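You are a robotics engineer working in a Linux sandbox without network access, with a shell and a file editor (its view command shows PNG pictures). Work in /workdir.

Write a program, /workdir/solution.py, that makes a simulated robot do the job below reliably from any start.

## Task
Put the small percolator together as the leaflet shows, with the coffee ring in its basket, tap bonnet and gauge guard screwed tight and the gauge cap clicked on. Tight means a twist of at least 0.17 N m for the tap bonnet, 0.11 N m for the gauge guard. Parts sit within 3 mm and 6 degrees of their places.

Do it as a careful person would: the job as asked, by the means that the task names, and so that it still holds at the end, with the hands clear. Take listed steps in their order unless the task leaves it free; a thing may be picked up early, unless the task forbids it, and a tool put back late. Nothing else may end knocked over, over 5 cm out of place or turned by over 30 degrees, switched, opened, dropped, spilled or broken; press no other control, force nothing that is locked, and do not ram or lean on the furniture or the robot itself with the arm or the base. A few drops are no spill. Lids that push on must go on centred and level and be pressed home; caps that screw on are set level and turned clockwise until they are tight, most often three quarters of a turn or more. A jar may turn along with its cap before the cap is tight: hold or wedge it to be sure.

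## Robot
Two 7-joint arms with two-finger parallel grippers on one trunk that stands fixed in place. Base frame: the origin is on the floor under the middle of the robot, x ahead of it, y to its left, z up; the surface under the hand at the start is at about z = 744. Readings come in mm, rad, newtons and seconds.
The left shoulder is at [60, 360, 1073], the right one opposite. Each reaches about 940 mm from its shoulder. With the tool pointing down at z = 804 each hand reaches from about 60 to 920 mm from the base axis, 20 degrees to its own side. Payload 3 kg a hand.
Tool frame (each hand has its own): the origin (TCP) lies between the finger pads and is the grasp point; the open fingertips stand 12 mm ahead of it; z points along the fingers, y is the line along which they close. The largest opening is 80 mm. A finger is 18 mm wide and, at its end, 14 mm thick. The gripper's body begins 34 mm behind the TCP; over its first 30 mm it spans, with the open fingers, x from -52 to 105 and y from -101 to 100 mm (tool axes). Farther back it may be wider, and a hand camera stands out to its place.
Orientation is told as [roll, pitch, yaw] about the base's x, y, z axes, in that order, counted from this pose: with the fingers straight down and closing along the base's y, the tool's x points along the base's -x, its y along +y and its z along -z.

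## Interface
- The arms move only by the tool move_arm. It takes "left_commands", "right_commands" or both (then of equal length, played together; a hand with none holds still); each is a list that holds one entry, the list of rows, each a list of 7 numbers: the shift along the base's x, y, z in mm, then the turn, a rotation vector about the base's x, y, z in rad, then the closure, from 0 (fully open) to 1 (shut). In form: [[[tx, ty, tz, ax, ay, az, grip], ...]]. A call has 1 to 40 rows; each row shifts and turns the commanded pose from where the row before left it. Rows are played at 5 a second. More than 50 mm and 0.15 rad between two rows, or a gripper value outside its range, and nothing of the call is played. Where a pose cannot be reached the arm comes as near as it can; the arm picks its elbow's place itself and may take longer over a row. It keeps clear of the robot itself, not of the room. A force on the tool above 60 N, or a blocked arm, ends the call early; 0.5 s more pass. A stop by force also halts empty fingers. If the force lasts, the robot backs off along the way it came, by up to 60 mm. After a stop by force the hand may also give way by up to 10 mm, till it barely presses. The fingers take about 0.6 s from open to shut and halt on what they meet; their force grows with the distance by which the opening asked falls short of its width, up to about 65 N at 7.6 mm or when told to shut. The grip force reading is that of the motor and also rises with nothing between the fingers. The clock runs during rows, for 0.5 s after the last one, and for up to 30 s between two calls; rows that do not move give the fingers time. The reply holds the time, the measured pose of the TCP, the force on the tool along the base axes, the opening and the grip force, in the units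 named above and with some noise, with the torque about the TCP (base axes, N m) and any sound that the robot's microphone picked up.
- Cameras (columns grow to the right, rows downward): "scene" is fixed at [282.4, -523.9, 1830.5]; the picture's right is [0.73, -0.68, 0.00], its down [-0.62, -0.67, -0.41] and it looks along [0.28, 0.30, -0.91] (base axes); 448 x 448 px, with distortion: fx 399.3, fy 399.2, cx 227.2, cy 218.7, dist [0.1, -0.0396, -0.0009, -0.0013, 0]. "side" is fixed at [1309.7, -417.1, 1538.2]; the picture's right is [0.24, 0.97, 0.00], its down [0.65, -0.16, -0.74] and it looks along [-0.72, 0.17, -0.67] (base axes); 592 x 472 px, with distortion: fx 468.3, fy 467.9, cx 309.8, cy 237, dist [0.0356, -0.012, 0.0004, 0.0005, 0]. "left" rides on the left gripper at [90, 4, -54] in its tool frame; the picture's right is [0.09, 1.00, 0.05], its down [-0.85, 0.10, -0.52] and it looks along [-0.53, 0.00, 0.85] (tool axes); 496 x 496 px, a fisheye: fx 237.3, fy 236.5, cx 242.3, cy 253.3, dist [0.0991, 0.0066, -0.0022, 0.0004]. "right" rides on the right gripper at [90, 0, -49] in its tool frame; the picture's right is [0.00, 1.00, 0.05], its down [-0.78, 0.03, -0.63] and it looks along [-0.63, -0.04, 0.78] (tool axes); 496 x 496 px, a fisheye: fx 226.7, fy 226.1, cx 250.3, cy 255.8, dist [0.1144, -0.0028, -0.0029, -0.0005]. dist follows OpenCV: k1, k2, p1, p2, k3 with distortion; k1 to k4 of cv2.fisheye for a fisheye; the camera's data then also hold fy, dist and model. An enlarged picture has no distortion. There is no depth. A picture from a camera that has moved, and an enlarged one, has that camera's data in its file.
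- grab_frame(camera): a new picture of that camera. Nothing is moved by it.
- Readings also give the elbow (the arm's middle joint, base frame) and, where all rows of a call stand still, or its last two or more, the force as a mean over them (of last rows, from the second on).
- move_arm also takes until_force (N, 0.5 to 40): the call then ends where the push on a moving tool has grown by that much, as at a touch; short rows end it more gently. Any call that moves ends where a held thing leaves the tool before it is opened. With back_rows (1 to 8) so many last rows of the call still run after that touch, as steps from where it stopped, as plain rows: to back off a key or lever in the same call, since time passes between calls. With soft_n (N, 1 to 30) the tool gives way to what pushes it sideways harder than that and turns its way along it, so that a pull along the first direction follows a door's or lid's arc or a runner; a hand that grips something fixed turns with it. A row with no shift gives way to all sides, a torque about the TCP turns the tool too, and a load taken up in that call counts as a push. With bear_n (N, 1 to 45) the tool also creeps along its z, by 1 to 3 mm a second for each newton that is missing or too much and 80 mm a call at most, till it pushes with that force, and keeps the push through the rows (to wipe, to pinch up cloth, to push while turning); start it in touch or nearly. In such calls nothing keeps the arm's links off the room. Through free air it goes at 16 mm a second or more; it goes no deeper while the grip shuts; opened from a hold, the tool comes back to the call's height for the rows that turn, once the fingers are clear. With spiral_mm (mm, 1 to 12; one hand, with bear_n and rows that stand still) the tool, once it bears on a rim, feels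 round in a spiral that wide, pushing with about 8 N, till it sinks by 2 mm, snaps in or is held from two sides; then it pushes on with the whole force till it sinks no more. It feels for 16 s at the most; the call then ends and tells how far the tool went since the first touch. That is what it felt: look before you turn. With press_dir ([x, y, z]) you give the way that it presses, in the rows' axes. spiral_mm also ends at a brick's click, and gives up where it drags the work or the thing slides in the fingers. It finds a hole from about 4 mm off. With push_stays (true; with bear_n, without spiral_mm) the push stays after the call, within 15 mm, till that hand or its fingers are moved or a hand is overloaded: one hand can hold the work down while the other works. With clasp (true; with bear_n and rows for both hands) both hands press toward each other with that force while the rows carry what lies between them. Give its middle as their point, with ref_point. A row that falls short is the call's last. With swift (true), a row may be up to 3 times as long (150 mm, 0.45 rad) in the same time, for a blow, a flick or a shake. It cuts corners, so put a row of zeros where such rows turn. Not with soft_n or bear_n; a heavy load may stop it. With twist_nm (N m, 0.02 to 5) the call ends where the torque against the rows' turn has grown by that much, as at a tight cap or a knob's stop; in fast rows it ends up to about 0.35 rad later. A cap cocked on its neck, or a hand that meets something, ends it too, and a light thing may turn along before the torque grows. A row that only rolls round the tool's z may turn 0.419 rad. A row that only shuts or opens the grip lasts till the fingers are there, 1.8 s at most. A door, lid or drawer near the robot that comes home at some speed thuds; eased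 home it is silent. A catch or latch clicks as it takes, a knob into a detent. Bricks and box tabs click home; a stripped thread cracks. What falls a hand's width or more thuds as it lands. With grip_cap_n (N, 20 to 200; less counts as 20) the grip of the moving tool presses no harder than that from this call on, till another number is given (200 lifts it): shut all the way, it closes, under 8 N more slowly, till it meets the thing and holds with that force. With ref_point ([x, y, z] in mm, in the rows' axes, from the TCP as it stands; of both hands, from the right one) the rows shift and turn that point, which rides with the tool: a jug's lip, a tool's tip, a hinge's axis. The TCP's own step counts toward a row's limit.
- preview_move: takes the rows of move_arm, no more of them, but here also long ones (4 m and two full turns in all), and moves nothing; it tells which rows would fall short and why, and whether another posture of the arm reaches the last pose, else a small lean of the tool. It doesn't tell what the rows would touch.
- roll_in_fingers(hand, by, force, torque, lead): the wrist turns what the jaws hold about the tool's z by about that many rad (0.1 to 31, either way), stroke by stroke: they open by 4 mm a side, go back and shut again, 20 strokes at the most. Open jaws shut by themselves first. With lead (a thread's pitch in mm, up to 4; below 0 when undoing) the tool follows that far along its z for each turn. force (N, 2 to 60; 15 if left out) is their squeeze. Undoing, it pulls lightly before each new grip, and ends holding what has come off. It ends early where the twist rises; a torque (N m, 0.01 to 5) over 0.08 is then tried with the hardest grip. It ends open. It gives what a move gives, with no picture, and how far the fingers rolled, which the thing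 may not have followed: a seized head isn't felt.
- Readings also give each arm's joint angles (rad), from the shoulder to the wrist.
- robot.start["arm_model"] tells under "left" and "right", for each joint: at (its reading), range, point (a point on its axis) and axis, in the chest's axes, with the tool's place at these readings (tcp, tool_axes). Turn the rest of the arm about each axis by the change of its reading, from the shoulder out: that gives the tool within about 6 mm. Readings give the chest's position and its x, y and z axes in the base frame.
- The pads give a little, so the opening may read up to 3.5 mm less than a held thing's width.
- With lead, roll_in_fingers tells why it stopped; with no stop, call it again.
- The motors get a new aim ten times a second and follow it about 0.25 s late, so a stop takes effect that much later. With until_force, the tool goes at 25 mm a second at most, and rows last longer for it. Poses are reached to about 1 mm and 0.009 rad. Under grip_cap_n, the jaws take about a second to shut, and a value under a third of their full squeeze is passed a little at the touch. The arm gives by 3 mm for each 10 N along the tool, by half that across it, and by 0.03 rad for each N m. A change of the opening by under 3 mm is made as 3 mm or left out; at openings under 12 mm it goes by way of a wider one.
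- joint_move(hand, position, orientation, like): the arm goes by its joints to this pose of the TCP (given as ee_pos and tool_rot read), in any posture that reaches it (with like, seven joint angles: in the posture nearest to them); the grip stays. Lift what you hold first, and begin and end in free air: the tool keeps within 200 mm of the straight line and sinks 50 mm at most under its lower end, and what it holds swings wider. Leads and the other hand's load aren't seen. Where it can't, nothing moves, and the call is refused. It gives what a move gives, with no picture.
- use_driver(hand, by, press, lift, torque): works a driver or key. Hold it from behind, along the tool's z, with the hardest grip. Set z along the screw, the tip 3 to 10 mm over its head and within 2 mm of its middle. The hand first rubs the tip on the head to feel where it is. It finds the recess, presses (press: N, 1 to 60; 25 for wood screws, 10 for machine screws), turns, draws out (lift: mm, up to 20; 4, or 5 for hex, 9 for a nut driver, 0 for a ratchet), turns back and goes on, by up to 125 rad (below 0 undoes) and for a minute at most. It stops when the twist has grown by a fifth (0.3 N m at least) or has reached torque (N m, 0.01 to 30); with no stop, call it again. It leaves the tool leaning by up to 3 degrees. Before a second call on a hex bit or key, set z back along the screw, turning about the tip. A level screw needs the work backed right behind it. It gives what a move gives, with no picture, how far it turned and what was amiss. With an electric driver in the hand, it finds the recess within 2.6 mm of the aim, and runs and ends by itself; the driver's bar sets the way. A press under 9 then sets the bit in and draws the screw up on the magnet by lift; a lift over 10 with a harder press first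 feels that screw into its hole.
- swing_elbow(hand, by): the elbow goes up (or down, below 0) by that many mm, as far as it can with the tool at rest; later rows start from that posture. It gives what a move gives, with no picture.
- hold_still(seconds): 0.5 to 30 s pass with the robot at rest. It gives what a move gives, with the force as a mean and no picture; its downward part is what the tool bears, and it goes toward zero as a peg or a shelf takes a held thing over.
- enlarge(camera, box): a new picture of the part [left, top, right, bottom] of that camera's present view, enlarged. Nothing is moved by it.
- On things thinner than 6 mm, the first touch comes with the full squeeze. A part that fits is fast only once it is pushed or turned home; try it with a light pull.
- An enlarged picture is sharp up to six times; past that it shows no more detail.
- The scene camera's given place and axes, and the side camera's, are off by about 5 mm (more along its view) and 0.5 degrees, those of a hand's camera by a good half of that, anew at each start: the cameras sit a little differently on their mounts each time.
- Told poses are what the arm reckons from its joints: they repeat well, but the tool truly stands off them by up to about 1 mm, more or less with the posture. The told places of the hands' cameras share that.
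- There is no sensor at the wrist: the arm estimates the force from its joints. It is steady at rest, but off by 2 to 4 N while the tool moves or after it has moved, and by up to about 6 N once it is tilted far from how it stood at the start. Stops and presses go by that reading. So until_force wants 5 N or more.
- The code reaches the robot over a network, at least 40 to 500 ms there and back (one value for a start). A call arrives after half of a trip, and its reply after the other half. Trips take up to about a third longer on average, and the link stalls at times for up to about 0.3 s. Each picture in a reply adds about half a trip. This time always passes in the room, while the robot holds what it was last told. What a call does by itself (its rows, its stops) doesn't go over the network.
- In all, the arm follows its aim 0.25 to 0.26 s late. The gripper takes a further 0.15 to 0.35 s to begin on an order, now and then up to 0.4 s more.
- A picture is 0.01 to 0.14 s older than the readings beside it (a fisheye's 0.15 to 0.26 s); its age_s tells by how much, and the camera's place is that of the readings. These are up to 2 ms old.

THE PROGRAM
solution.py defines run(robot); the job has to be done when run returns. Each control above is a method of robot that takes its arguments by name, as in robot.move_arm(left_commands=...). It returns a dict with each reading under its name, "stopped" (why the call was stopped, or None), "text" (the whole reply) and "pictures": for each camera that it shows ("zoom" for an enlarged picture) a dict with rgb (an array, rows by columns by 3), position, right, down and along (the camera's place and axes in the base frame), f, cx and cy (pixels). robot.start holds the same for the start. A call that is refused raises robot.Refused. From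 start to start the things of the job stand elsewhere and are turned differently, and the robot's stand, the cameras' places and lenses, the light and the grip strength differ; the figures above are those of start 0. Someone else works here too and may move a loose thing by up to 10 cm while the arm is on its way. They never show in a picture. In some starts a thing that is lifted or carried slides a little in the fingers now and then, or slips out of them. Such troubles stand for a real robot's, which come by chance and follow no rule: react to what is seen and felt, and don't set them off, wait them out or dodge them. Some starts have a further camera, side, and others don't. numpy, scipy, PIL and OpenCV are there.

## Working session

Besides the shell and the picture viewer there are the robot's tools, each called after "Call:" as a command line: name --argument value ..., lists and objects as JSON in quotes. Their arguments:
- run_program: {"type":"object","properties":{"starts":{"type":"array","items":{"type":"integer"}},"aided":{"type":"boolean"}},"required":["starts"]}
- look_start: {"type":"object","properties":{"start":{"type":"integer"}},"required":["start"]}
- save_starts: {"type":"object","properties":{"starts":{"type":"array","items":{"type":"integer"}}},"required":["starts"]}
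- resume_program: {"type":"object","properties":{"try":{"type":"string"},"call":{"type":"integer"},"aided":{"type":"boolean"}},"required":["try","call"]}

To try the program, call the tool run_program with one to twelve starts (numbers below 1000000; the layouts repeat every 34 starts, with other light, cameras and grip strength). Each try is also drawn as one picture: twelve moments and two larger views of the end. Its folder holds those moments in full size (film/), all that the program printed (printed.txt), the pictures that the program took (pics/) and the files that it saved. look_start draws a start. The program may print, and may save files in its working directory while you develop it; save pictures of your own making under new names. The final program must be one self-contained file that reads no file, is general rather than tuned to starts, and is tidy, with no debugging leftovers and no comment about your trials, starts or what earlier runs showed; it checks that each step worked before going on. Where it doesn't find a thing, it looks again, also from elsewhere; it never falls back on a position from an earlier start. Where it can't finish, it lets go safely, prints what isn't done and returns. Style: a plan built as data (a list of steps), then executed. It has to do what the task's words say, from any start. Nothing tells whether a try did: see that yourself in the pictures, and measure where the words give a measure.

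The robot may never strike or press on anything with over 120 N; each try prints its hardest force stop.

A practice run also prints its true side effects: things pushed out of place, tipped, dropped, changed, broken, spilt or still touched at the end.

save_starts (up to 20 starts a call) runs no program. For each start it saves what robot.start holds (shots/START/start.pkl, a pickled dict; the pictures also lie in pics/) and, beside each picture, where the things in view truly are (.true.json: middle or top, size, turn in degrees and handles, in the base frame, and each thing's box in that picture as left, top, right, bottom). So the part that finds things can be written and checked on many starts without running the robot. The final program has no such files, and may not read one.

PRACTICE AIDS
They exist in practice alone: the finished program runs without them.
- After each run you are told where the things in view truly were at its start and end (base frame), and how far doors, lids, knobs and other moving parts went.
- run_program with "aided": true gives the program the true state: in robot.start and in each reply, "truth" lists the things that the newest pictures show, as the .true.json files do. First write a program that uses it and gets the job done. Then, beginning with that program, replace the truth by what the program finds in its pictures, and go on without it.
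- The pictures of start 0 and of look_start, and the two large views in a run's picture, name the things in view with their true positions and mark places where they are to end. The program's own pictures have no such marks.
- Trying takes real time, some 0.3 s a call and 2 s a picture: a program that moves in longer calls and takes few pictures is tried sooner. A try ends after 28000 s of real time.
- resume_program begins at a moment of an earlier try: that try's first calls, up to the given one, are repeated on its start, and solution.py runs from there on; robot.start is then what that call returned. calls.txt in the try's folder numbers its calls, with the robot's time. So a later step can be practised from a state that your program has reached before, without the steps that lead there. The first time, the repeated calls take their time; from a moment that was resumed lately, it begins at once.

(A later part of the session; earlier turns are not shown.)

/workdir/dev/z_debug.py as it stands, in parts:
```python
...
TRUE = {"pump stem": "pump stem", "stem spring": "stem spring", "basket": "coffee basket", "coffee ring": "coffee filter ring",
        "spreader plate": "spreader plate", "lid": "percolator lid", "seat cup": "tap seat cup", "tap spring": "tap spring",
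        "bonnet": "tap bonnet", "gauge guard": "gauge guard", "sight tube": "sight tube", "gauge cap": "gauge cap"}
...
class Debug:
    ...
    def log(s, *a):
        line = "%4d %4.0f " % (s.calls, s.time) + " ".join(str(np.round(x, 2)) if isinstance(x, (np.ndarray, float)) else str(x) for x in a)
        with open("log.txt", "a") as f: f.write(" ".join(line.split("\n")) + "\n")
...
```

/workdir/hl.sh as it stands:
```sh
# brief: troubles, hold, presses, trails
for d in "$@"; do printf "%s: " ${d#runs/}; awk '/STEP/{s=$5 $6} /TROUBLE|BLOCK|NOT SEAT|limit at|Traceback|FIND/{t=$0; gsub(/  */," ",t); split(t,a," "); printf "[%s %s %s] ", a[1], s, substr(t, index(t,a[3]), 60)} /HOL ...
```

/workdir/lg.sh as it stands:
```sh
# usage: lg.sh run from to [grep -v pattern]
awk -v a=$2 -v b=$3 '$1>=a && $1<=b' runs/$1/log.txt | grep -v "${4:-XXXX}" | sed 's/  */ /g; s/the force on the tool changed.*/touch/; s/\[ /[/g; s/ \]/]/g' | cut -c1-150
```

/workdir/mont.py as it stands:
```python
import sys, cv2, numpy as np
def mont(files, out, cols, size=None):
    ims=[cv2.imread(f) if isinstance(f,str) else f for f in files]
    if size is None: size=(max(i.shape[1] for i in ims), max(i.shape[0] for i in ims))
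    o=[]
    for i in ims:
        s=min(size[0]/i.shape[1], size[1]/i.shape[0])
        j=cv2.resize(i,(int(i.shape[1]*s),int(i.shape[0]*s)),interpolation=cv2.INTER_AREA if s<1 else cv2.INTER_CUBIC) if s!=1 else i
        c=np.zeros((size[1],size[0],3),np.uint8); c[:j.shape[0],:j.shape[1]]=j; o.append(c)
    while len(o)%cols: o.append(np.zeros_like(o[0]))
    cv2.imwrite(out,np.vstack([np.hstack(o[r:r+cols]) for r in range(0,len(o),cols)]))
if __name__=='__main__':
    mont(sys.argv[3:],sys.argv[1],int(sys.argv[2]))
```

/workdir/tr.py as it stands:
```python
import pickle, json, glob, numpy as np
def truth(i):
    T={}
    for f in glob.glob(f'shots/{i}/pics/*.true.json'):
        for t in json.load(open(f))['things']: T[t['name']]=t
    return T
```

```bash
cd /workdir && cat dev/d_vision.py; cat dbg.py; cat t9.py | head -40
```

```text
# ---------------------------------------------------------------- vision

RANDOM = np.random.default_rng(0)
FAINT, SEEN, SURE = 0.3, 0.48, 0.6  # grades of how well a picture bears out a shape


class View:
    """A picture with its camera; `covers` are the (shape, pose) pairs that block its sight."""

    def __init__(self, picture, mount=ORIGIN, covers=()):
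        axes = np.c_[picture["right"], picture["down"], picture["along"]]
        self.camera = Pose(np.array(picture["position"], float), Rotation.from_matrix(axes).as_matrix()) @ mount
        self.eye, self.rgb, self.covers = self.camera.p, picture["rgb"], list(covers)
        self.focal, self.centre = vec(picture["f"], picture.get("fy", picture["f"])), vec(picture["cx"], picture["cy"])
        self.fisheye, self.dist = picture.get("model") == "fisheye", picture.get("dist")
        self.size, self.fields, self.tool = np.array(self.rgb.shape[1::-1]), {}, None

    def project(self, points):
        x, y, z = np.moveaxis(self.camera.into(points).astype(np.float32), -1, 0)
        if self.fisheye:
            r = np.hypot(x, y) + 1e-6
            angle = np.arctan2(r, z).clip(0, 1.4)
            scale = angle * np.polyval(np.float32([*self.dist[::-1], 1]), angle * angle) / r
        else:
            scale = 1 / z.clip(1)
            if self.dist is not None:
                square = ((x * x + y * y) * scale * scale).clip(0, 1)
                scale *= 1 + square * (float(self.dist[0]) + square * float(self.dist[1]))
        return np.stack([x * scale, y * scale], -1) * np.float32(self.focal) + np.float32(self.centre)

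    def shows(self, points, things=()):
        """Which points lie in the picture and behind none of the covers and things."""
        shown = (np.abs(self.project(points) - self.size / 2) < self.size / 2 - 3).all(1)
        shown &= unit(points - self.eye) @ self.camera.axis > 0.5
        for shape, pose in self.covers + list(things):
            shown[shown] = ~shape.hides(pose.into(self.eye), pose.into(points[shown]))
        return shown

    def scale(self, point):
        """Pixels to the mm at this point."""
        return self.focal[0] / max(norm(point - self.eye), 30)

    @cached_property
    def colours(self):
        """For each colour a map, from 0 to 1, of where it shows."""
        r, g, b = np.log(np.moveaxis(self.rgb, 2, 0) + np.float32(8))
        yellow, bright = (r + g) / 2 - b, self.rgb.max(2) / np.float32(np.percentile(self.rgb.max(2), 80) + 1)
        margins = {"blue": [b - r - 0.15], "warm": [r - b - 0.12], "red": [r - g - 0.34],
                   "gold": [yellow - 0.28, 0.55 - r + g], "black": [0.55 - bright, yellow + 0.25],
                   "grey": [0.25 - np.abs(yellow - 0.03), bright - 0.35]}
        return {colour: (0.5 + 5 * np.min(margin, 0)).clip(0, 1) for colour, margin in margins.items()}

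    def colour(self, colour, points):
        return cv2.remap(self.colours[colour], self.project(points), None, cv2.INTER_LINEAR)

    @cached_property
    def contours(self):
        """At each edge pixel, the edge's direction as a doubled angle, weighted by its strength."""
        image = cv2.GaussianBlur(np.sqrt(self.rgb.astype(np.float32) + 6), (0, 0), 0.9)
        dx, dy = cv2.Scharr(image, -1, 1, 0), cv2.Scharr(image, -1, 0, 1)
        doubled = np.sum((dx + 1j * dy) ** 2, 2)
        slope = np.sqrt(doubled)
        slope /= max(np.percentile(np.abs(slope[self.rgb.max(2) > 12]), 30), 0.5)
        edges = cv2.Canny(np.int16(30 * slope.real), np.int16(30 * slope.imag), 70, 130, L2gradient=True) > 0
        crisp = cv2.morphologyEx(np.abs(slope), cv2.MORPH_TOPHAT, np.ones((7, 7))) / 4.5
        doubled *= edges * crisp ** 3 / (1 + crisp ** 3) / (np.abs(doubled) + 1e-6)
        return np.dstack([doubled.real, doubled.imag]).astype(np.float32)

    def field(self, blur):
        grade = round(2 * np.log2(np.clip(blur, 1, 20)))
        if grade not in self.fields:
            blur = 2 ** (grade / 2)
            spread = cv2.GaussianBlur(self.contours, (0, 0), blur) * np.float32(2.6 * blur)
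            self.fields[grade] = spread / np.maximum(np.hypot(spread[..., :1], spread[..., 1:]), 1)
        return self.fields[grade]

    def match(self, points, tangents, blur):
        """From -1 to 1: how well the picture's edges bear out each of these rows of edge points."""
        at = self.project(points)
        dx, dy = np.moveaxis(self.project(points + tangents) - at, -1, 0)
        seen = cv2.remap(self.field(blur), at, None, cv2.INTER_LINEAR)
        return (seen[..., 0] * (dy * dy - dx * dx) - 2 * seen[..., 1] * dx * dy) / (dx * dx + dy * dy + 1e-9)


@dataclass(frozen=True)
class Fit:
    pose: Pose
    match: float  # the share of the edges in sight that the pictures bear out
    sight: float  # the share of the edges that are in sight
    count: int = 0       # their number
    colour: float = 1.0  # less than 1 if the shape's colours do not show

    def likeness(self, weight):
        """The match, with this weight given to the colours."""
        return self.match * (1 - weight * (1 - self.colour))


def best_of(fits, weight=0.0):
    return max(fits, key=lambda fit: fit.likeness(weight), default=Fit(ORIGIN, 0.0, 0.0))


def edges_in_sight(shape, pose, view, things):
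    points, tangents = shape.edges(pose.into(view.eye))
    shown = view.shows(pose.out(points), things)
    return points[shown], tangents[shown], shown.mean() if len(shown) else 0.0


class Fitting:
    """Seeks the pose near a guess at which a shape's edges lie on those of the views.

    `doubt` tells how far it may shift along and turn about each axis of the frame `about`.
    A change holds these six amounts as multiples of the doubt."""

    def __init__(self, shape, guess, views, doubt, things=(), about=None):
        self.shape, self.views, self.things, self.doubt = shape, views, things, np.array(doubt, float)
        self.about = about or Pose(guess.out(shape.middle))
        self.within = self.about.inverse() @ guess

    def pose(self, change):
        change = change * self.doubt
        pose = self.about @ Pose(change[:3], turn(change[3:])) @ self.within
        return Pose(pose.p, turn(rotvec(pose.R)))

    def gather(self, change):
        """Takes the edges in sight, and how far a change moves each of them across the picture."""
        pose, self.edges, self.sight, self.count, effects = self.pose(change), [], 0.0, 0, []
        for view in self.views:
            points, tangents, share = edges_in_sight(self.shape, pose, view, self.things)
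            if len(points) > 8:
                every, self.sight, self.count = ceil(len(points) / 200), max(self.sight, share), self.count + len(points)
                points, tangents = points[::every], tangents[::every]
                across = unit(np.cross(tangents, points - pose.into(view.eye)))
                self.edges.append((view, points, tangents, across, view.scale(pose.out(points).mean(0))))
                across = across @ pose.R.T @ self.about.R
                effects.append(np.c_[across, np.cross(self.about.into(pose.out(points)), across)] * self.doubt)
        self.effect = np.concatenate(effects) if effects else None
        return bool(effects)

    def matches(self, changes, blur):
        changes = changes * self.doubt
        R = self.about.R @ turn(changes[:, 3:])
        p, R = self.about.out(changes[:, :3]) + R @ self.within.p, (R @ self.within.R).transpose(0, 2, 1)
        return np.concatenate([view.match(p[:, None] + points @ R, tangents @ R, blur * scale)
                               for view, points, tangents, _, scale in self.edges], 1)

    def polish(self, change):
        """Draws each edge to the nearest one in its picture."""
        pose, steps, weights, misses = self.pose(change), span(-3, 3, 0.5)[:, None], [], []
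        for view, points, tangents, across, scale in self.edges:
            width = max(self.shape.rough, 1 / scale)
            seen = view.match(pose.out(points + width * steps[..., None] * across), tangents @ pose.R.T, width * scale / 2)
            seen = seen.clip(1e-3) ** 2 * np.exp(-steps ** 2 / 4)
            weights.append(0.15 * np.sqrt(seen.max(0)) / width ** 2)
            misses.append(width * np.sum(seen * steps, 0) / seen.sum(0))
        pull, hold = self.effect.T * np.concatenate(weights), 2 / (2 + change ** 2)
        return change + np.linalg.solve(pull @ self.effect + np.diag(hold), pull @ np.concatenate(misses) - hold * change)

    def coloured(self, pose):
        shares = [1.0]
        for colour, points in self.shape.spots:
            points, seen = pose.out(points), []
            for view in self.views:
                shown = view.shows(points + 13 * unit(view.eye - points), [*self.things, (self.shape, pose)])
                seen += list(view.colour(colour, points[None])[0][shown])
            shares += [np.mean(seen) / 0.5] if len(seen) > 2 else []
        return min(shares)

    def solve(self, reach):
        """`reach` is how far off the edges may be; a random search narrows down from there."""
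        best = np.zeros((1, 6))
        for stage, radius in enumerate(np.geomspace(reach, 0.4, 3 + ceil(2.2 * np.log(reach / 0.4)))):
            if stage % 3 == 0 and not self.gather(best[0]):
                return Fit(self.pose(best[0]), 0.0, 0.0)
            firmness = self.effect.T @ self.effect * 4 / len(self.effect) / radius ** 2 + np.eye(6) * reach / radius
            jumps = RANDOM.multivariate_normal(np.zeros(6), np.linalg.inv(firmness), 90 if stage else 300)
            parents = np.r_[best, np.zeros((1, 6))]
            changes = np.r_[parents, np.resize(parents, jumps.shape) + jumps]
            match = self.matches(changes, max(self.shape.rough, 0.35 * radius)).mean(1)
            best = changes[np.argsort(0.012 * np.log1p(changes ** 2).sum(1) - match)[:7]]
        change = best[0]
        for _ in range(5):
            change = self.polish(change)
        match = float(self.matches(change[None], self.shape.rough).mean())
        return Fit(self.pose(change), match, self.sight, self.count, self.coloured(self.pose(change)))


def scan(shape, places, rests, views, blur, count):
    """The best few of all the poses made of one of the places and one of the rests."""
    total = np.zeros((len(rests), len(places)))
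    for view in views:
        known = {}
        for row, rest in zip(total, rests):
            middles = places + rest.out(shape.middle)
            eyes = (view.eye - middles) @ rest.R
            keys = np.rint(np.c_[5 * unit(eyes), 2 * np.log(norm(eyes))]) @ (1, 16, 256, 4096)
            for key in np.unique(keys):
                group = np.flatnonzero(keys == key)[:30000]
                if key not in known:
                    points, tangents = shape.edges(shape.middle + eyes[group].mean(0))
                    some = np.linspace(0, len(points) - 1, 48 * bool(len(points))).astype(int)
                    known[key] = points[some], tangents[some]
                points, tangents = known[key]
                if not len(points):
                    continue
                row[group] += view.match(places[group, None] + rest.out(points), tangents @ rest.R.T,
                                         blur * view.scale(middles[group[0]])).mean(1)
                for colour, spots in shape.spots:
                    row[group] += view.colour(colour, places[group, None] + rest.out(spots)).mean(1).clip(0, 0.6)
    found = []
    for _ in range(min(count, total.size)):
        i, j = np.unravel_index(total.argmax(), total.shape)
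        found.append(rests[i].shifted(places[j]))
        for row, rest in zip(total, rests):
            if np.trace(rest.R.T @ rests[i].R) > 2.4:
                row[norm(places - places[j]) < max(4 * blur, 0.4 * shape.radius)] = -9
    return found


from lib import *
def P(f): return None if f is None else Pose(*f)
class Run:
    def __init__(s,d):
        s.d=d if d.startswith('runs') else glob.glob(f'runs/{d}')[0]
        s.views,s.fits=load(s.d+'/debug.pkl')
        num=lambda g:int(os.path.basename(g).split('_')[0])
        s.files=sorted([g for g in glob.glob(s.d+'/pics/*.png') if num(g)],key=num)
    def view(s,i,extra=()):
        meta,mount,gap,tool,tr,n=s.views[i]
        f=s.files[n-1]
        v=View({**meta,'rgb':cv2.imread(f)[:,:,::-1].copy()},P(mount),[(hand_shape(gap),P(tool))]+[(SHAPES[a],P(b)) for a,b in extra])
        v.tool,v.gap,v.truth=P(tool),gap,world_of(tr) if tr else {}
        return v
    def fitting(s,k):
        tag,name,(guess,vs,doubt,things,about,reach),pose,match=s.fits[k]
        return Fitting(SHAPES[name],P(guess),[s.view(i,e) for i,e in vs],doubt,[(SHAPES[a],P(b)) for a,b in things],P(about)),reach,P(pose)
    def pic(s,k,crop=25,pose=None,which=-1,bare=False):
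        F,reach,p=s.fitting(k); v=F.views[which]
        im=draw(v,[] if bare else [(F.shape,pose or p)],1,F.things,crop).copy()
        cv2.putText(im,f'#{k} {s.fits[k][0]} {s.fits[k][4]:.2f}',(3,14),0,.5,(0,255,255),1); return im
if __name__=='__main__':
    ims=[]; crop=int(os.environ.get('CROP',40)); size=int(os.environ.get('SIZE',330))
    for a in sys.argv[1:]:
        d,ks=a.split(':'); r=Run(d)
        ims+=[r.pic(int(k.rstrip('b')),crop,bare=k.endswith('b')) for k in ks.split(',')]
    mont(ims,'v/dbg.png',min(len(ims),int(os.environ.get('COLS',4))),(size,size))
from dbg import *
from types import SimpleNamespace as NS
def state(d,*step):
    calls,st,table,poses,seated,hands=load(f'runs/{d}/states.pkl')[step]
    sc=Scene(table); sc.poses={k:Pose(*v) for k,v in poses.items()}; sc.seated=seated
    H=[NS(chain=Chain(st,h),aim=Pose(*x[2]),side=h,offset=lambda s:99,bracket=Pose(*x[0]),part=None) for h,x in zip(('left','right'),hands)]
    return sc,H,Planner(H,sc)
if __name__=='__main__':
    sc,H,PL=state('040_start22','fit','tap spring'); s=PARTS['tap spring']
    for m in PL.options(s,sc.poses[s.name],True):
        print(m.hand.side,np.degrees(m.take.angles),m.take.cost,[(round(np.degrees(p.yaw)),round(p.cost,1),round((p.pose@m.held).p[2]-sc.table-90,1)) for p in PL.puts(m.hand,s,m.held,PL.room(s))])
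    m=next(PL.options(s,sc.poses[s.name],True))
    for k in range(8):
        held=m.held@Pose(RANDOM.normal(0,.4,3),turn(RANDOM.normal(0,.006,3)))
        ps=PL.puts(m.hand,s,held,PL.room(s))
        print([(round(np.degrees(p.yaw)),round(p.cost,1),round((p.pose@held).p[2]-sc.table-90,1),m.hand.chain.posture(p.p[None],p.angles[None])[1]) for p in ps])
```

```bash
cd /workdir && sh hl.sh runs/048*; grep -n "STEP" runs/048_start110/log.txt; 
```

```text
048_start104: l18:-1 l27:-1 HOLD right 50.06 s18:2 s27:-1 s27:-1 lean 0.9 [338 bonnet0.17 TROUBLE the hand met something over the bonnet] 
048_start105: l18:2 l27:2 HOLD right 99.12 s18:0 s27:-1 s27:-1 lean 0.4 g18:-0 g27:-2 
048_start106: l18:-1 l27:-1 HOLD left 69.12 s18:14 s27:13 s36:-1 s36:-1 lean 0.6 [375 bonnet BLOCKED 96.13] g18:-0 g27:-1 g36:-2 [669 gaugecap TROUBLE the gauge guard is not where it was] g18:-1 
048_start107: l18:1 l27:1 HOLD right 101.15 s18:14 s27:5 s36:-1 s36:-1 lean 2.3 g18:-1 
048_start108: [115 coffeering TROUBLE the left arm was held up on its way (None)] [118 coffeering TROUBLE the left arm was held up on its way (None)] [174 spreaderplate TROUBLE the spreader plate was not where the hand came down] [175 spreaderplate FIND spreader plate [367.35 184.4 751.86] 180.0] l18:1 l27:1 HOLD right 93.61 s18:7 s27:-0 s27:-0 lean 1.9 g18:-1 
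048_start109: l18:-0 l27:-0 twist lean 0.4 g18:-1 g27:-3 
048_start110: l18:-0 l27:-0 HOLD left 106.17 s18:-1 s27:-1 [244 seatcup NOT SEATED] HOLD left 116.9 s18:-1 s27:-1 [272 seatcup NOT SEATED] HOLD left 116.75 s18:-1 s27:-1 [299 seatcup NOT SEATED] HOLD left 115.9 s18:-1 s27:-1 [324 seatcup NOT SEATED] HOLD left 116.35 s18:-1 s27:-1 [348 seatcup NOT SEATED] HOLD left 115.28 s18:-1 s27:-1 [373 seatcup NOT SEATED] HOLD left 115.05 s18:-1 s27:-1 [398 seatcup NOT SEATED] HOLD left 115.14 s18:-0 s27:-0 [423 seatcup NOT SEATED] HOLD left 115.58 s18:-1 s27:-1 [448 seatcup NOT SEATED] HOLD left 114.98 s18:-1 s27:-1 [473 seatcup NOT SEATED] 
048_start111: [48 pumpstem TROUBLE the right arm was held up on its way (stopped in row] [50 pumpstem FIND pump stem [ 732. -140.9 914.7] 180.0] [63 pumpstem TROUBLE the right arm was held up on its way (stopped in row] [64 pumpstem FIND pump stem [ 728.8 -167.8 1084.7] 180.0] 
048_start112: [47  FIND seat cup [684.87 125.15 747.96] 300] l18:-1 l27:-1 HOLD right 77.74 s18:-0 s27:-0 lean 0.6 g18:-1 
048_start113: l18:2 l27:2 HOLD right 95.0 s18:10 s27:-1 s27:-1 lean 1.1 [454 gaugeguard BLOCKED 89.31] [463 gaugeguard BLOCKED 89.22] g18:0 g27:0 g36:-1 g45:-4 [611 gaugecap NOT SEATED] g18:-0 [627 gaugecap NOT SEATED] g18:-1 [643 gaugecap NOT SEATED] g18:-1 [659 gaugecap NOT SEATED] g18:-0 [675 gaugecap NOT SEATED] g18:-1 [691 gaugecap NOT SEATED] g18:-0 [707 gaugecap NOT SEATED] g18:-0 [723 gaugecap NOT SEATED] g18:-1 [739 gaugecap NOT SEATED] g18:-0 [755 gaugecap NOT SEATED] 
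048_start114: [101 basket TROUBLE the left arm was held up on its way (stopped in row ] [103 basket FIND basket [648.4 243. 817.2] 180.0] l18:-1 l27:-1 HOLD left 77.23 s18:-1 s27:-1 lean 1.2 g18:-0 
048_start127: trail(stemspring 0.64/0.72) l18:-1 l27:-1 twist lean 0.7 g18:-1 
1:   0    0 STEP survey
39:  36   43 STEP fit pump stem
62:  59   83 STEP fit stem spring
94:  86  127 STEP fit basket
121: 111  169 STEP fit coffee ring
152: 155  235 STEP fit spreader plate
178: 181  281 STEP fit lid
205: 210  331 STEP fit seat cup
```

```bash
cd /workdir && sh lg.sh 048_start110 222 275 "refine\|suspect\|examine\|travel\|tray"
```

```text
 223 358 held seat cup m 0.69 s 1.00 d [-0. -0. -0.] lean 0.3 err [0.3 -0. -0.7] #125
 225 358 pot percolator m 0.66 s 0.94 d [0.2 -1.1 0.8] lean 0.0 err [-1.5 -0.8 0.9] #126
 227 361 held seat cup m 0.63 s 1.00 d [-0.1 0. 0.] lean 0.4 err [0.3 0.1 -0.2] #127
 227 361 pot percolator m 0.66 s 0.56 d [-0. -0.1 -0.1] lean 0.0 err [-1.6 -0.8 0.8] #128
 228 366 > move_arm stopped in row 18 (right hand): touch
 228 366 lowered to 85.29 floor 71.5 off [0.81 0.32] F [-2.3 0.7 0.8]
 229 366 held seat cup m 0.66 s 0.74 d [0.1 0. 0.] lean 0.2 err [-0.5 0.1 0.3] #129
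 229 366 TRUE [0.33 1.08 86.] tilt 1 yaw -98.0 pot [626.5 -77.2 741.] -46.0
 230 369 HOLD left [-150. 0. 20.] 106.17
 233 380 > move_arm stopped in row 10 (left hand): touch
 234 383 holds [0. -1.69 -10.32] [-5.3 3.8 36.1]
 236 387 pressed 18 short -0.68 F [-2.6 0.3 17.9] gap 3.8
 237 389 pressed 27 short -0.77 F [-4.2 0.3 27.] gap 3.8
 238 391 held [-5.0, 3.8, 35.9] [0.1 -1.69 -10.32]
 243 404 trails 0.71 seat cup m 0.05 s 1.00 d [-3. 2.5 -0.7] lean 2.4 err [-4.1 1.8 27.9] #130
 244 404 pot percolator m 0.74 s 0.50 d [-0.3 -0.2 0.3] lean 0.0 err [-1.9 -1. 1.1] #131
 244 404 inspect seat cup m 0.72 s 0.47 d [0.1 0.1 1.9] lean 0.5 err [-1. -1. 0.] #132
 244 404 off [-0.12 0.04 1.94] 0.52
 244 404 TRUE [0.33 1.08 77.] tilt 1 yaw -98.0 pot [626.5 -77.2 741.] -46.0
 244 404 NOT SEATED
 244 404 plan right direct [45. 0. 28.] [45. -1. 28.] 6.3
 251 413 plan right direct [45. 0. 28.] [45. -1. 28.] 4.65
 253 418 at seat cup m 0.74 s 0.39 d [0.7 0.1 -0.3] lean 0.5 err [-0.1 0. -0.4] #134
 254 422 shut gap 4.2 miss [0.33 0.32 -0.]
 255 423 HOLD left [-120. 0. 0.] 116.9
 258 434 > move_arm stopped in row 14 (left hand): touch
 259 437 holds [1.26 -1.52 -12.68] [-7.5 6.5 35.8]
 262 442 pressed 18 short -1.28 F [-1.5 -1.9 18.] gap 3.8
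 263 444 pressed 27 short -1.28 F [-1.9 -1.3 27.1] gap 3.8
 264 446 held [-6.8, 5.9, 35.4] [1.46 -1.72 -12.68]
 269 459 trails 0.75 seat cup m 0.06 s 1.00 d [-3.1 2.8 -0.3] lean 1.7 err [-3.4 3.2 25.4] #135
 270 459 pot percolator m 0.64 s 0.52 d [0.3 0.1 -0.1] lean 0.0 err [-1.6 -0.9 1.] #136
 270 459 inspect seat cup m 0.76 s 0.48 d [0. 0.1 3.3] lean 0.1 err [-1. -0.6 0.3] #137
 270 459 off [-0.1 -0.07 3.26] 0.11
 270 459 TRUE [0.33 1.08 78.] tilt 1 yaw -98.0 pot [626.5 -77.2 741.] -46.0
 272 461 pot percolator m 0.64 s 0.52 d [0.5 -0. -0.2] lean 0.0 err [-1.1 -1. 0.9] #138
 272 461 inspect seat cup m 0.80 s 0.56 d [0.4 0.6 3.1] lean 0.5 err [-0.2 0.2 -0.1] #139
 272 461 off [-0.75 -0.15 3.07] 0.55
 272 461 TRUE [0.33 1.08 78.] tilt 1 yaw -98.0 pot [626.5 -77.2 741.] -46.0
 272 461 NOT SEATED
 272 461 plan right direct [45. 0. 28.] [45. -0. 29.] 5.06
```

```bash
cd /workdir && sed -n 228,246p runs/048_start110/calls.txt | cut -c1-260; ls runs/048_start110 runs/048_start110/film | head -40
```

```text
228 366.1 s move_arm
229 366.6 s enlarge
230 369.1 s move_arm
231 370.2 s swing_elbow
232 377.4 s move_arm
233 380.1 s move_arm
234 382.7 s move_arm
235 384.2 s move_arm
236 386.7 s move_arm
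237 389.3 s move_arm
238 391.1 s move_arm
239 394.0 s move_arm
240 401.2 s move_arm
241 402.6 s move_arm
242 404.0 s move_arm
243 404.5 s enlarge
244 405.0 s enlarge
245 408.1 s move_arm
246 409.2 s swing_elbow
runs/048_start110:
calls.txt
debug.pkl
film
film.png
log.txt
pics
printed.txt
solution.py
states.pkl

runs/048_start110/film:
00_0s.png
01_43s.png
02_68s.png
03_104s.png
04_154s.png
05_221s.png
06_272s.png
07_387s.png
08_540s.png
09_703s.png
10_787s.png
11_890s.png
```

```bash
cd /workdir && grep -n STEP runs/048_start113/log.txt | tail -4; sh lg.sh 048_start113 540 628 "refine\|suspect\|examine\|travel\|tray\|stroke"
```

```text
420: 430  702 STEP fit gauge guard
466: 476  760 STEP screw gauge guard 0.11
528: 558  920 STEP fit sight tube
553: 581  954 STEP fit gauge cap
 543 906 centre gauge guard m 0.67 s 1.00 d [-0.3 -0.3 0.2] lean 0.0 err [-0.1 -0.5 0.2] #267
 543 906 TRUE [0.81 1.12 82.5] tilt 0 yaw 8.0 pot [656.15 -268.94 742.] -129.0
 544 906 pot percolator m 0.46 s 0.66 d [0. -0.1 0.3] lean 0.0 err [-1.4 -0.1 0.7] #268
 548 912 centre gauge guard m 0.62 s 1.00 d [0.2 -0.1 0.] lean 0.0 err [-0.7 -0. 0.2] #269
 548 912 TRUE [1.63 -0.36 82.5] tilt 0 yaw -2.0 pot [656.46 -268.55 742.] -128.0
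 549 912 pot percolator m 0.47 s 0.66 d [-0. -0.1 0.1] lean 0.0 err [-0.8 1.6 0.8] #270
 553 918 centre gauge guard m 0.59 s 1.00 d [0.7 0.4 -0.1] lean 0.0 err [-0.6 -0.3 0.1] #271
 553 918 TRUE [1.29 -1.07 82.5] tilt 0 yaw -2.0 pot [656.15 -269.94 742.] -129.0
 554 918 pot percolator m 0.46 s 0.59 d [0. -0.1 -0.1] lean 0.0 err [0.3 1.1 0.7] #272
 556 920 centre gauge guard m 0.58 s 1.00 d [0. -0.1 0.2] lean 0.0 err [-0.6 -0.4 0.3] #273
 556 920 TRUE [1.29 -1.07 82.5] tilt 0 yaw -2.0 pot [656.15 -269.94 742.] -129.0
 557 920 pot percolator m 0.55 s 0.50 d [-0. -0.1 0.3] lean 0.0 err [0.3 1. 1.] #274
 558 920 pot percolator m 0.52 s 0.31 d [0.3 -0.2 -0.6] lean 0.0 err [0.5 0.8 0.5] #275
 558 920 inspect gauge guard m 0.64 s 1.00 d [-0. 0.1 -0.5] lean 0.4 err [0.1 -0.6 -0.1] #276
 558 920 off [0.09 -0.05 -0.18] 0.36
 558 920 TRUE [1.29 -1.07 82.5] tilt 0 yaw -2.0 pot [656.15 -269.94 742.] -129.0
 558 920 STEP fit sight tube
 558 920 plan right direct [0. 0. 0.] [-0. 0. -0.] 3.47
 563 926 plan right direct [0. 0. 0.] [-0. 0. -0.] 0.22
 565 930 at sight tube m 0.77 s 1.00 d [0.1 0. 0.] lean 0.0 err [0. -0.5 -0.1] #281
 566 932 shut gap 11.9 miss [0.31 0.35 0.]
 567 932 held sight tube m 0.69 s 1.00 d [-0.2 0.3 -0.1] lean 0.2 err [0.2 -0.6 0.] #282
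 570 937 held sight tube m 0.69 s 1.00 d [0.1 -0. -0.1] lean 0.2 err [-0.2 -0.3 -0.2] #283
 572 937 pot percolator m 0.57 s 0.42 d [-1.2 -0.4 -0.4] lean 0.0 err [-1.3 0.6 0.1] #284
 574 939 held sight tube m 0.71 s 1.00 d [-0.1 -0. 0.] lean 0.2 err [-0.2 -1.1 -0.4] #285
 574 939 pot percolator m 0.51 s 0.38 d [0.1 -0. 0.3] lean 0.0 err [-1.3 0.5 0.4] #286
 574 939 onto gauge guard m 0.62 s 0.96 d [0.6 -0.1 -0.1] lean 0.2 err [-0.3 -0.7 -0.3] #287
 576 950 lowered to 90.4 floor 88.0 off [0.3 0.47] F [-1.9 -0.7 4.6]
 577 950 TRUE [1.29 -1.07 90.5] tilt 0 yaw -92.0 pot [656.15 -269.94 742.] -129.0
 580 954 trails 0.61 sight tube m 0.22 s 0.44 d [-1.4 -2.5 -0.1] lean 4.8 err [-1.6 -3.3 26.3] #288
 581 954 onto gauge guard m 0.64 s 0.87 d [0.3 0.2 -0.1] lean 0.2 err [-0. -0.5 -0.4] #289
 581 954 inspect sight tube m 0.64 s 0.29 d [-0. 0. 0.1] lean 0.1 err [-0.6 -0.6 0.5] #290
 581 954 off [0.05 0. 0.13] 0.11
 581 954 TRUE [1.29 -1.07 90.5] tilt 0 yaw -92.0 pot [656.15 -269.94 742.] -129.0
 581 954 STEP fit gauge cap
 581 954 plan right direct [-15. 0. 0.] [-15. 0. -0.] 3.76
 587 962 plan right direct [-15. 0. 0.] [-15. 0. -0.] 0.46
 589 966 at gauge cap m 0.94 s 1.00 d [-0.1 0. 0.2] lean 0.0 err [-0.1 -0.1 0.3] #294
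 590 969 shut gap 29.3 miss [-0.26 0.57 0.]
 591 969 held gauge cap m 0.83 s 1.00 d [-0.1 0. -0.3] lean 0.1 err [-0.1 -0.4 0.3] #295
 594 974 held gauge cap m 0.75 s 1.00 d [0.1 -0. -0.1] lean 0.1 err [0.4 -0.5 0.1] #296
 596 974 pot percolator m 0.55 s 0.49 d [-0.4 -0.3 -0.3] lean 0.0 err [-1.5 0.5 0.1] #297
 598 977 held gauge cap m 0.67 s 1.00 d [0.1 -0. -0.1] lean 0.2 err [0.3 -1.2 -0.8] #298
 598 977 pot percolator m 0.43 s 0.13 d [0.1 0.6 0.4] lean 0.0 err [-1.3 1.1 0.4] #299
 598 977 onto gauge guard m 0.60 s 0.68 d [0.4 -0.4 -0.3] lean 0.6 err [0.3 -0.6 -0.6] #300
 599 982 > move_arm stopped in row 21 (right hand): touch
 599 982 lowered to 200.93 floor 197.0 off [0.03 0.31] F [-0.4 0.1 0.7]
 600 982 held gauge cap m 0.83 s 1.00 d [-0.1 0. 0.1] lean 0.2 err [0.6 -0.4 -0.7] #301
 600 982 TRUE [1.29 -1.07 201.] tilt 0 yaw -45.0 pot [656.15 -269.94 742.] -129.0
 601 985 pressed 18 short 0.3 F [-6.2 -1.1 18.] gap 28.8
 602 988 pressed 27 short 0.19 F [-8.9 -1.8 26.5] gap 28.8
 603 990 pressed 36 short -1.21 F [-10. -0.5 35.3] gap 28.8
 604 992 > move_arm None heard: snap
 604 992 pressed 45 short -4.41 F [-13. -3. 45.1] gap 29.5
 608 998 trails 0.82 gauge cap m 0.12 s 1.00 d [-1.6 -4.9 -0.2] lean 1.3 err [-0.5 -1.6 38.] #302
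 609 998 onto gauge guard m 0.61 s 0.36 d [3.4 -4.4 0.1] lean 0.5 err [3.6 -0.9 -0.5] #303
 609 998 inspect gauge cap m 0.87 s 1.00 d [-4.3 2.2 -0.7] lean 0.1 err [-0.2 -0.3 0.3] #304
 609 998 off [4.7 1.06 -0.22] 0.07
 609 998 TRUE [0.84 -0.98 199.] tilt 0 yaw -44.0 pot [654.46 -271.55 742.] -128.0
 611 1000 onto gauge guard m 0.59 s 0.39 d [0.2 -0.3 -0.] lean 0.4 err [3.8 -1.2 -0.6] #305
 611 1000 inspect gauge cap m 0.87 s 1.00 d [-4.5 2.1 -0.6] lean 0.1 err [-0.3 -0.4 0.3] #306
 611 1000 off [4.83 1.24 -0.2] 0.08
 611 1000 TRUE [0.84 -0.98 199.] tilt 0 yaw -44.0 pot [654.46 -271.55 742.] -128.0
 611 1000 NOT SEATED
 611 1000 plan right direct [-15. 0. 0.] [-15. 0. 0.] 0.97
 616 1004 plan right direct [-15. 0. 0.] [-15. 0. 0.] 0.39
 618 1008 at gauge cap m 0.82 s 1.00 d [-0.2 -0.2 0.4] lean 0.1 err [-0.4 -0.2 0.8] #310
 619 1011 shut gap 29.3 miss [-0.37 -0.13 0.]
 620 1013 pressed 18 short -0.18 F [-7.6 2. 17.7] gap 28.8
 624 1018 trails 0.83 gauge cap m 0.11 s 1.00 d [4.4 -4.7 0.7] lean 0.6 err [3.8 -4.7 41.8] #311
 625 1018 onto gauge guard m 0.63 s 0.34 d [-1.1 0.6 -0.] lean 0.5 err [2.7 -0.6 -0.6] #312
 625 1018 inspect gauge cap m 0.86 s 1.00 d [-3.5 1.7 -0.8] lean 0.1 err [-0.1 -0.2 0.2] #313
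 625 1018 off [3.72 0.93 -0.26] 0.08
 625 1018 TRUE [0.84 -0.98 199.] tilt 0 yaw -44.0 pot [654.46 -271.55 742.] -128.0
 627 1019 onto gauge guard m 0.61 s 0.39 d [-0.2 -0.1 -0.1] lean 0.4 err [2.5 -0.7 -0.7] #314
 627 1019 inspect gauge cap m 0.87 s 1.00 d [-3.4 1.6 -0.6] lean 0.1 err [-0.3 -0.2 0.3] #315
 627 1019 off [3.65 0.95 -0.21] 0.08
 627 1019 TRUE [0.84 -0.98 199.] tilt 0 yaw -44.0 pot [654.46 -271.55 742.] -128.0
 627 1019 NOT SEATED
 627 1019 plan right direct [-15. 0. 0.] [-15. 0. -0.] 0.43
```

```bash
cd /workdir && cat > /tmp/st.sh <<'EOF'
# final strokes with true pot pose
awk '/STEP/{s=$4 $5} /stroke/{if ($4+0<16 ) {t=$0; gsub(/  */," ",t); printf "%s %s", s, t; w=1}} /TRUE/{if (w) {t=$0; gsub(/  */," ",t); sub(/.*TRUE/,"",t); print " |" t; w=0}}' runs/$1/log.txt | sed 's/\[ /[/g; s/ \]/]/g; s/screw//; s/stroke//; s/tilt 0//' | cut -c1-170
EOF
cp /tmp/st.sh st.sh; sh st.sh 048_start114; echo; sh st.sh 048_start105
```

```text
bonnet  398 666  15 grip 28 F [1. 0.9 -0.1] T 0.11 twist 0.05 | [0.35 -0.33 89.]  yaw -131.0 pot [722.5 -106.2 733.] -46.0
bonnet  403 673  15 grip 28 F [-0.3 0.4 0.] T 0.32 twist 0.15 | [0.39 0.04 89.]  yaw -146.0 pot [722.84 -107.56 733.] -47.0
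bonnet  408 679  7 grip 34 F [-1. 0.3 -0.1] T 0.27 twist 0.17 | [-0.29 -0.69 89.]  yaw -153.0 pot [721.84 -107.56 733.] -47.0
bonnet  413 685  7 grip 40 F [-1.3 2.2 1.1] T 0.29 twist 0.24 | [0.22 -0.25 89.]  yaw -159.0 pot [731.06 -118.25 733.] -54.0
bonnet  418 691  7 grip 46 F [-0.2 1. 0.1] T 0.23 twist 0.23 | [-0.12 0.58 89.]  yaw -166.0 pot [737.93 -130.18 733.] -61.0
gauge  512 870  15 grip 28 F [0.2 -0.3 0.] T 0.11 twist 0.03 | [1.25 -0.69 81.5]  yaw -110.0 pot [738.16 -133.62 733.] -62.0
gauge  517 877  15 grip 28 F [-0.9 0.6 0.7] T 0.24 twist 0.2 | [2.13 -1.15 81.5]  yaw -125.0 pot [738.16 -133.62 733.] -62.0
gauge  522 883  7 grip 34 F [-1.2 0.8 0.7] T 0.1 twist 0.12 | [1.06 0.34 81.5]  yaw -132.0 pot [750.61 -136.79 733.] -69.0
gauge  527 889  7 grip 40 F [-2.1 1.3 1.] T 0.22 twist 0.23 | [1.33 0.19 81.5]  yaw -138.0 pot [761.53 -141.62 733.] -75.0

bonnet  355 557  7 grip 34 F [0. -0.3 -0.1] T -0.23 twist -0.01 | [0.62 -0.61 92.]  yaw 67.0 pot [669.7 -298.51 746.] -139.0
bonnet  392 635  15 grip 34 F [-0.1 -0.5 0.] T 0.11 twist 0.17 | [-0.13 0.05 90.]  yaw 129.0 pot [667.7 -298.51 746.] -139.0
bonnet  397 640  7 grip 40 F [1.2 3.9 0.5] T 0.12 twist 0.21 | [0.62 -0.61 90.]  yaw 123.0 pot [667.7 -298.51 746.] -139.0
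bonnet  402 645  7 grip 46 F [3.2 2. 0.7] T 0.19 twist 0.44 | [0.42 -0.22 89.]  yaw 117.0 pot [664.55 -301.46 746.] -142.0
bonnet  407 650  7 grip 46 F [3.4 1.2 -0.8] T 0.06 twist 0.24 | [-0.33 0.62 89.]  yaw 111.0 pot [652.68 -309.43 746.] -149.0
gauge  504 818  15 grip 28 F [-0.1 0.2 0.2] T -0.01 twist -0.01 | [1.41 0.41 82.5]  yaw 35.0 pot [650.25 -309.68 746.] -150.0
gauge  509 824  15 grip 28 F [-0.1 -0.1 -0.1] T -0.15 twist 0.0 | [1.41 0.41 82.5]  yaw 20.0 pot [650.25 -309.68 746.] -150.0
gauge  514 830  15 grip 28 F [-2.1 1.4 0.2] T 0.46 twist 0.48 | [1.94 -1.07 82.5]  yaw 9.0 pot [649.82 -310.93 746.] -151.0
gauge  519 835  7 grip 28 F [0. 2.1 0.7] T 0.44 twist 0.43 | [1.21 -0.32 82.5]  yaw 4.0 pot [647.59 -320.04 746.] -156.0
```

```bash
cd /workdir && cat t36.py; cat lib.py | head -40; cat ed.py; ls runs | tr '\n' ' ' | tail -c 2500; du -sh runs
```

```text
from lib import *
from types import SimpleNamespace as NS
HB=[((0,y,z),r) for y,z,r in ((70,-70,48),(-70,-70,48),(0,-65,54),(60,-142,38),(-60,-142,38),(0,-140,50),(0,-200,55),(0,-5,28))]+[((75,0,-68),42)]
def bulk(chain,stances):
    p,a=np.array([s.p for s in stances]),np.array([s.angles for s in stances]); R=attitude(a)
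    balls=chain.balls(chain.posture(p,a)[0])+[(p+R@vec(*c),r) for c,r in HB]
    return np.stack([c for c,_ in balls],1),vec(*[r for _,r in balls])
def apart(a,b):
    return (norm(a[0][:,:,None]-b[0][:,None])-a[1][:,None]-b[1]).min((1,2))
for n in map(int,sys.argv[1:]):
    S=load(f'shots/{n}/start.pkl'); W=world(n); z=W[POT].p[2]
    sc=Scene(z); sc.poses=W
    H=[NS(chain=Chain(S,h),aim=toolpose(S,h),side=h,offset=lambda s:99,bracket=Pose(vec(90,0,-50)),part=None) for h in('left','right')]
    P=Planner(H,sc); t0=time.time(); o=[]
    for s in list(PARTS.values())[:7]:
        W[s.name]=sc.seat(s,s.home); sc.seated.append(s.name)
    sc.seated.pop()
    for h,g in (H,H[::-1]):
        takes=P.grips(h,s,W[s.name],P.room(s),lattice(YAWS,[0],TILTS),3)[:6]
        ang=lattice(YAWS,[0],np.radians([-40,-20,0,20,35])); R=attitude(ang)
        p=W[POT].out(264*UP)+(12*np.cos(ang[:,2:])+9*abs(np.sin(ang[:,2:]))+3)*UP-9*R[...,2]*(1,1,0)
        holds=rate(g.chain,sc.relief(),p,ang,finger_points(0,0),1,p[:,2]+30)
        if not takes or not holds: o.append(f'{h.side[0]}: {len(takes)}/{len(holds)}'); continue
        B=bulk(g.chain,holds); best=[]
        for t in takes:
            d=apart(B,bulk(h.chain,[t.shifted(20*UP)])); i=d.argmax(); best.append((d[i],t,holds[i]))
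        d,t,k=max(best,key=lambda b:b[0])
        o.append(f'{h.side[0]}: first {best[0][0]:.0f} best {d:.0f} {np.degrees(t.angles[::2]).round()} {np.degrees(k.angles[::2]).round()}')
    print(n,W[POT].p[:2].round(),round(np.degrees(heading(-W[POT].R[:,0]))),*o,flush=True)
import pickle,glob,time,sys,json,os
from mont import mont
from tr import truth
for f in os.environ.get('PARTS','a_geom b_kin c_shapes c_things c_parts d_vision d_hand e_plan g_scene h_planner').split():
    exec(compile(open(f'dev/{f}.py').read(),f'dev/{f}.py','exec'))
class _D:
    def __getattr__(s,n): return lambda *a,**k: None
D=_D()
np.set_printoptions(suppress=True,precision=2,linewidth=200)
def load(f): return pickle.load(open(f,'rb'))
TRUE = {"pump stem": "pump stem", "stem spring": "stem spring", "basket": "coffee basket", "coffee ring": "coffee filter ring",
        "spreader plate": "spreader plate", "lid": "percolator lid", "seat cup": "tap seat cup", "tap spring": "tap spring",
        "bonnet": "tap bonnet", "gauge guard": "gauge guard", "sight tube": "sight tube", "gauge cap": "gauge cap"}
def world_of(T):
    if isinstance(T,list): T={t['name']:t for t in T}
    W = {}
    for n, m in TRUE.items():
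        if m in T:
            t = T[m]
            R = turn(rad(t["yaw"]) * UP) @ turn(vec(0, rad(t["tilt"]), 0))
            W[n] = Pose(vec(*t["centre"]) - R[:, 2] * t["size"][2] / 2, R)
    if "small percolator" in T:
        t = T["small percolator"]; a = rad(t["yaw"])
        W["percolator"] = upright((t["centre"][0] - 28.5 * sin(a), t["centre"][1] + 28.5 * cos(a), t["foot_top_z"][0]), a - pi / 2)
    for n in ("basket tray", "lid tray"):
        if n in T:
            W[n] = upright((*T[n]["centre"][:2], T[n]["foot_top_z"][0]), rad(T[n]["yaw"]+90))
    if "percolator leaflet" in T:
        t = T["percolator leaflet"]; a = rad(t["yaw"] + 90)
        W["leaflet"] = upright(vec(*t["centre"][:2], t["foot_top_z"][0]) - 96 * level(a), a)
    return W
def draw(view,items,s=1,things=(),crop=None,gamma=.75):
    im=cv2.resize((255*(view.rgb[:,:,::-1]/255.)**gamma).astype(np.uint8),None,fx=s,fy=s,interpolation=cv2.INTER_CUBIC); U=[]
    for shape,pose in items:
        p,t,_=edges_in_sight(shape,pose,view,things)
        if not len(p): continue
        m=view.match(pose.out(p)[None],(t@pose.R.T)[None],.3*view.scale(pose.p))[0]
        for u,k in zip(view.project(pose.out(p)),m):
            cv2.circle(im,tuple(int(v) for v in np.rint(((u+.5)*s-.5)*8)),int(6*max(1,s*.7)),(0,255,0) if k>.35 else (255,0,255),-1,cv2.LINE_AA,3); U.append(u*s)
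    if crop and U:
def sub(f,a,b):
    f='/workdir/dev/'+f+'.py'
    s=open(f).read(); assert s.count(a)==1,(f,a,s.count(a)); open(f,'w').write(s.replace(a,b))
003_start1 004_start4 005_start1 006_start1 008_start1 008_start3 008_start5 008_start7 009_start3 010_start0 010_start1 010_start12 010_start13 010_start14 010_start16 010_start21 010_start27 010_start29 010_start31 010_start4 010_start9 011_start8 012_start8 013_start28 014_start1 014_start12 014_start4 014_start8 015_start14 015_start28 015_start6 015_start8 016_start13 016_start2 016_start20 016_start8 017_start37 017_start42 017_start47 017_start54 018_start42 018_start47 019_start37 019_start42 019_start47 019_start54 020_start37 020_start43 020_start49 020_start54 021_start54 022_start43 023_start38 023_start39 023_start41 023_start43 023_start44 023_start46 023_start49 023_start59 024_start43 025_start49 026_start43 027_start49 028_start49 029_start49 030_start49 031_start39 031_start43 031_start49 031_start59 032_start39 032_start43 032_start49 032_start93 033_start39 033_start43 033_start49 033_start93 034_start39 034_start43 034_start49 034_start93 035_start10 035_start11 035_start15 035_start17 035_start25 035_start39 035_start43 035_start93 036_start10 037_start10 038_start10 039_start39 040_start18 040_start19 040_start22 040_start23 040_start24 040_start26 040_start30 040_start32 040_start33 040_start61 040_start62 040_start63 041_start35 041_start36 041_start40 041_start48 041_start50 041_start52 041_start53 041_start55 041_start65 041_start66 041_start75 041_start97 042_start35 042_start36 042_start40 042_start48 042_start50 042_start52 042_start53 042_start55 042_start65 042_start66 042_start75 042_start97 043_start97 044_start97 045_start75 046_start75 047_start102 047_start103 048_start104 048_start105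 048_start106 048_start107 048_start108 048_start109 048_start110 048_start111 048_start112 048_start113 048_start114 048_start127 7.6G	runs
```

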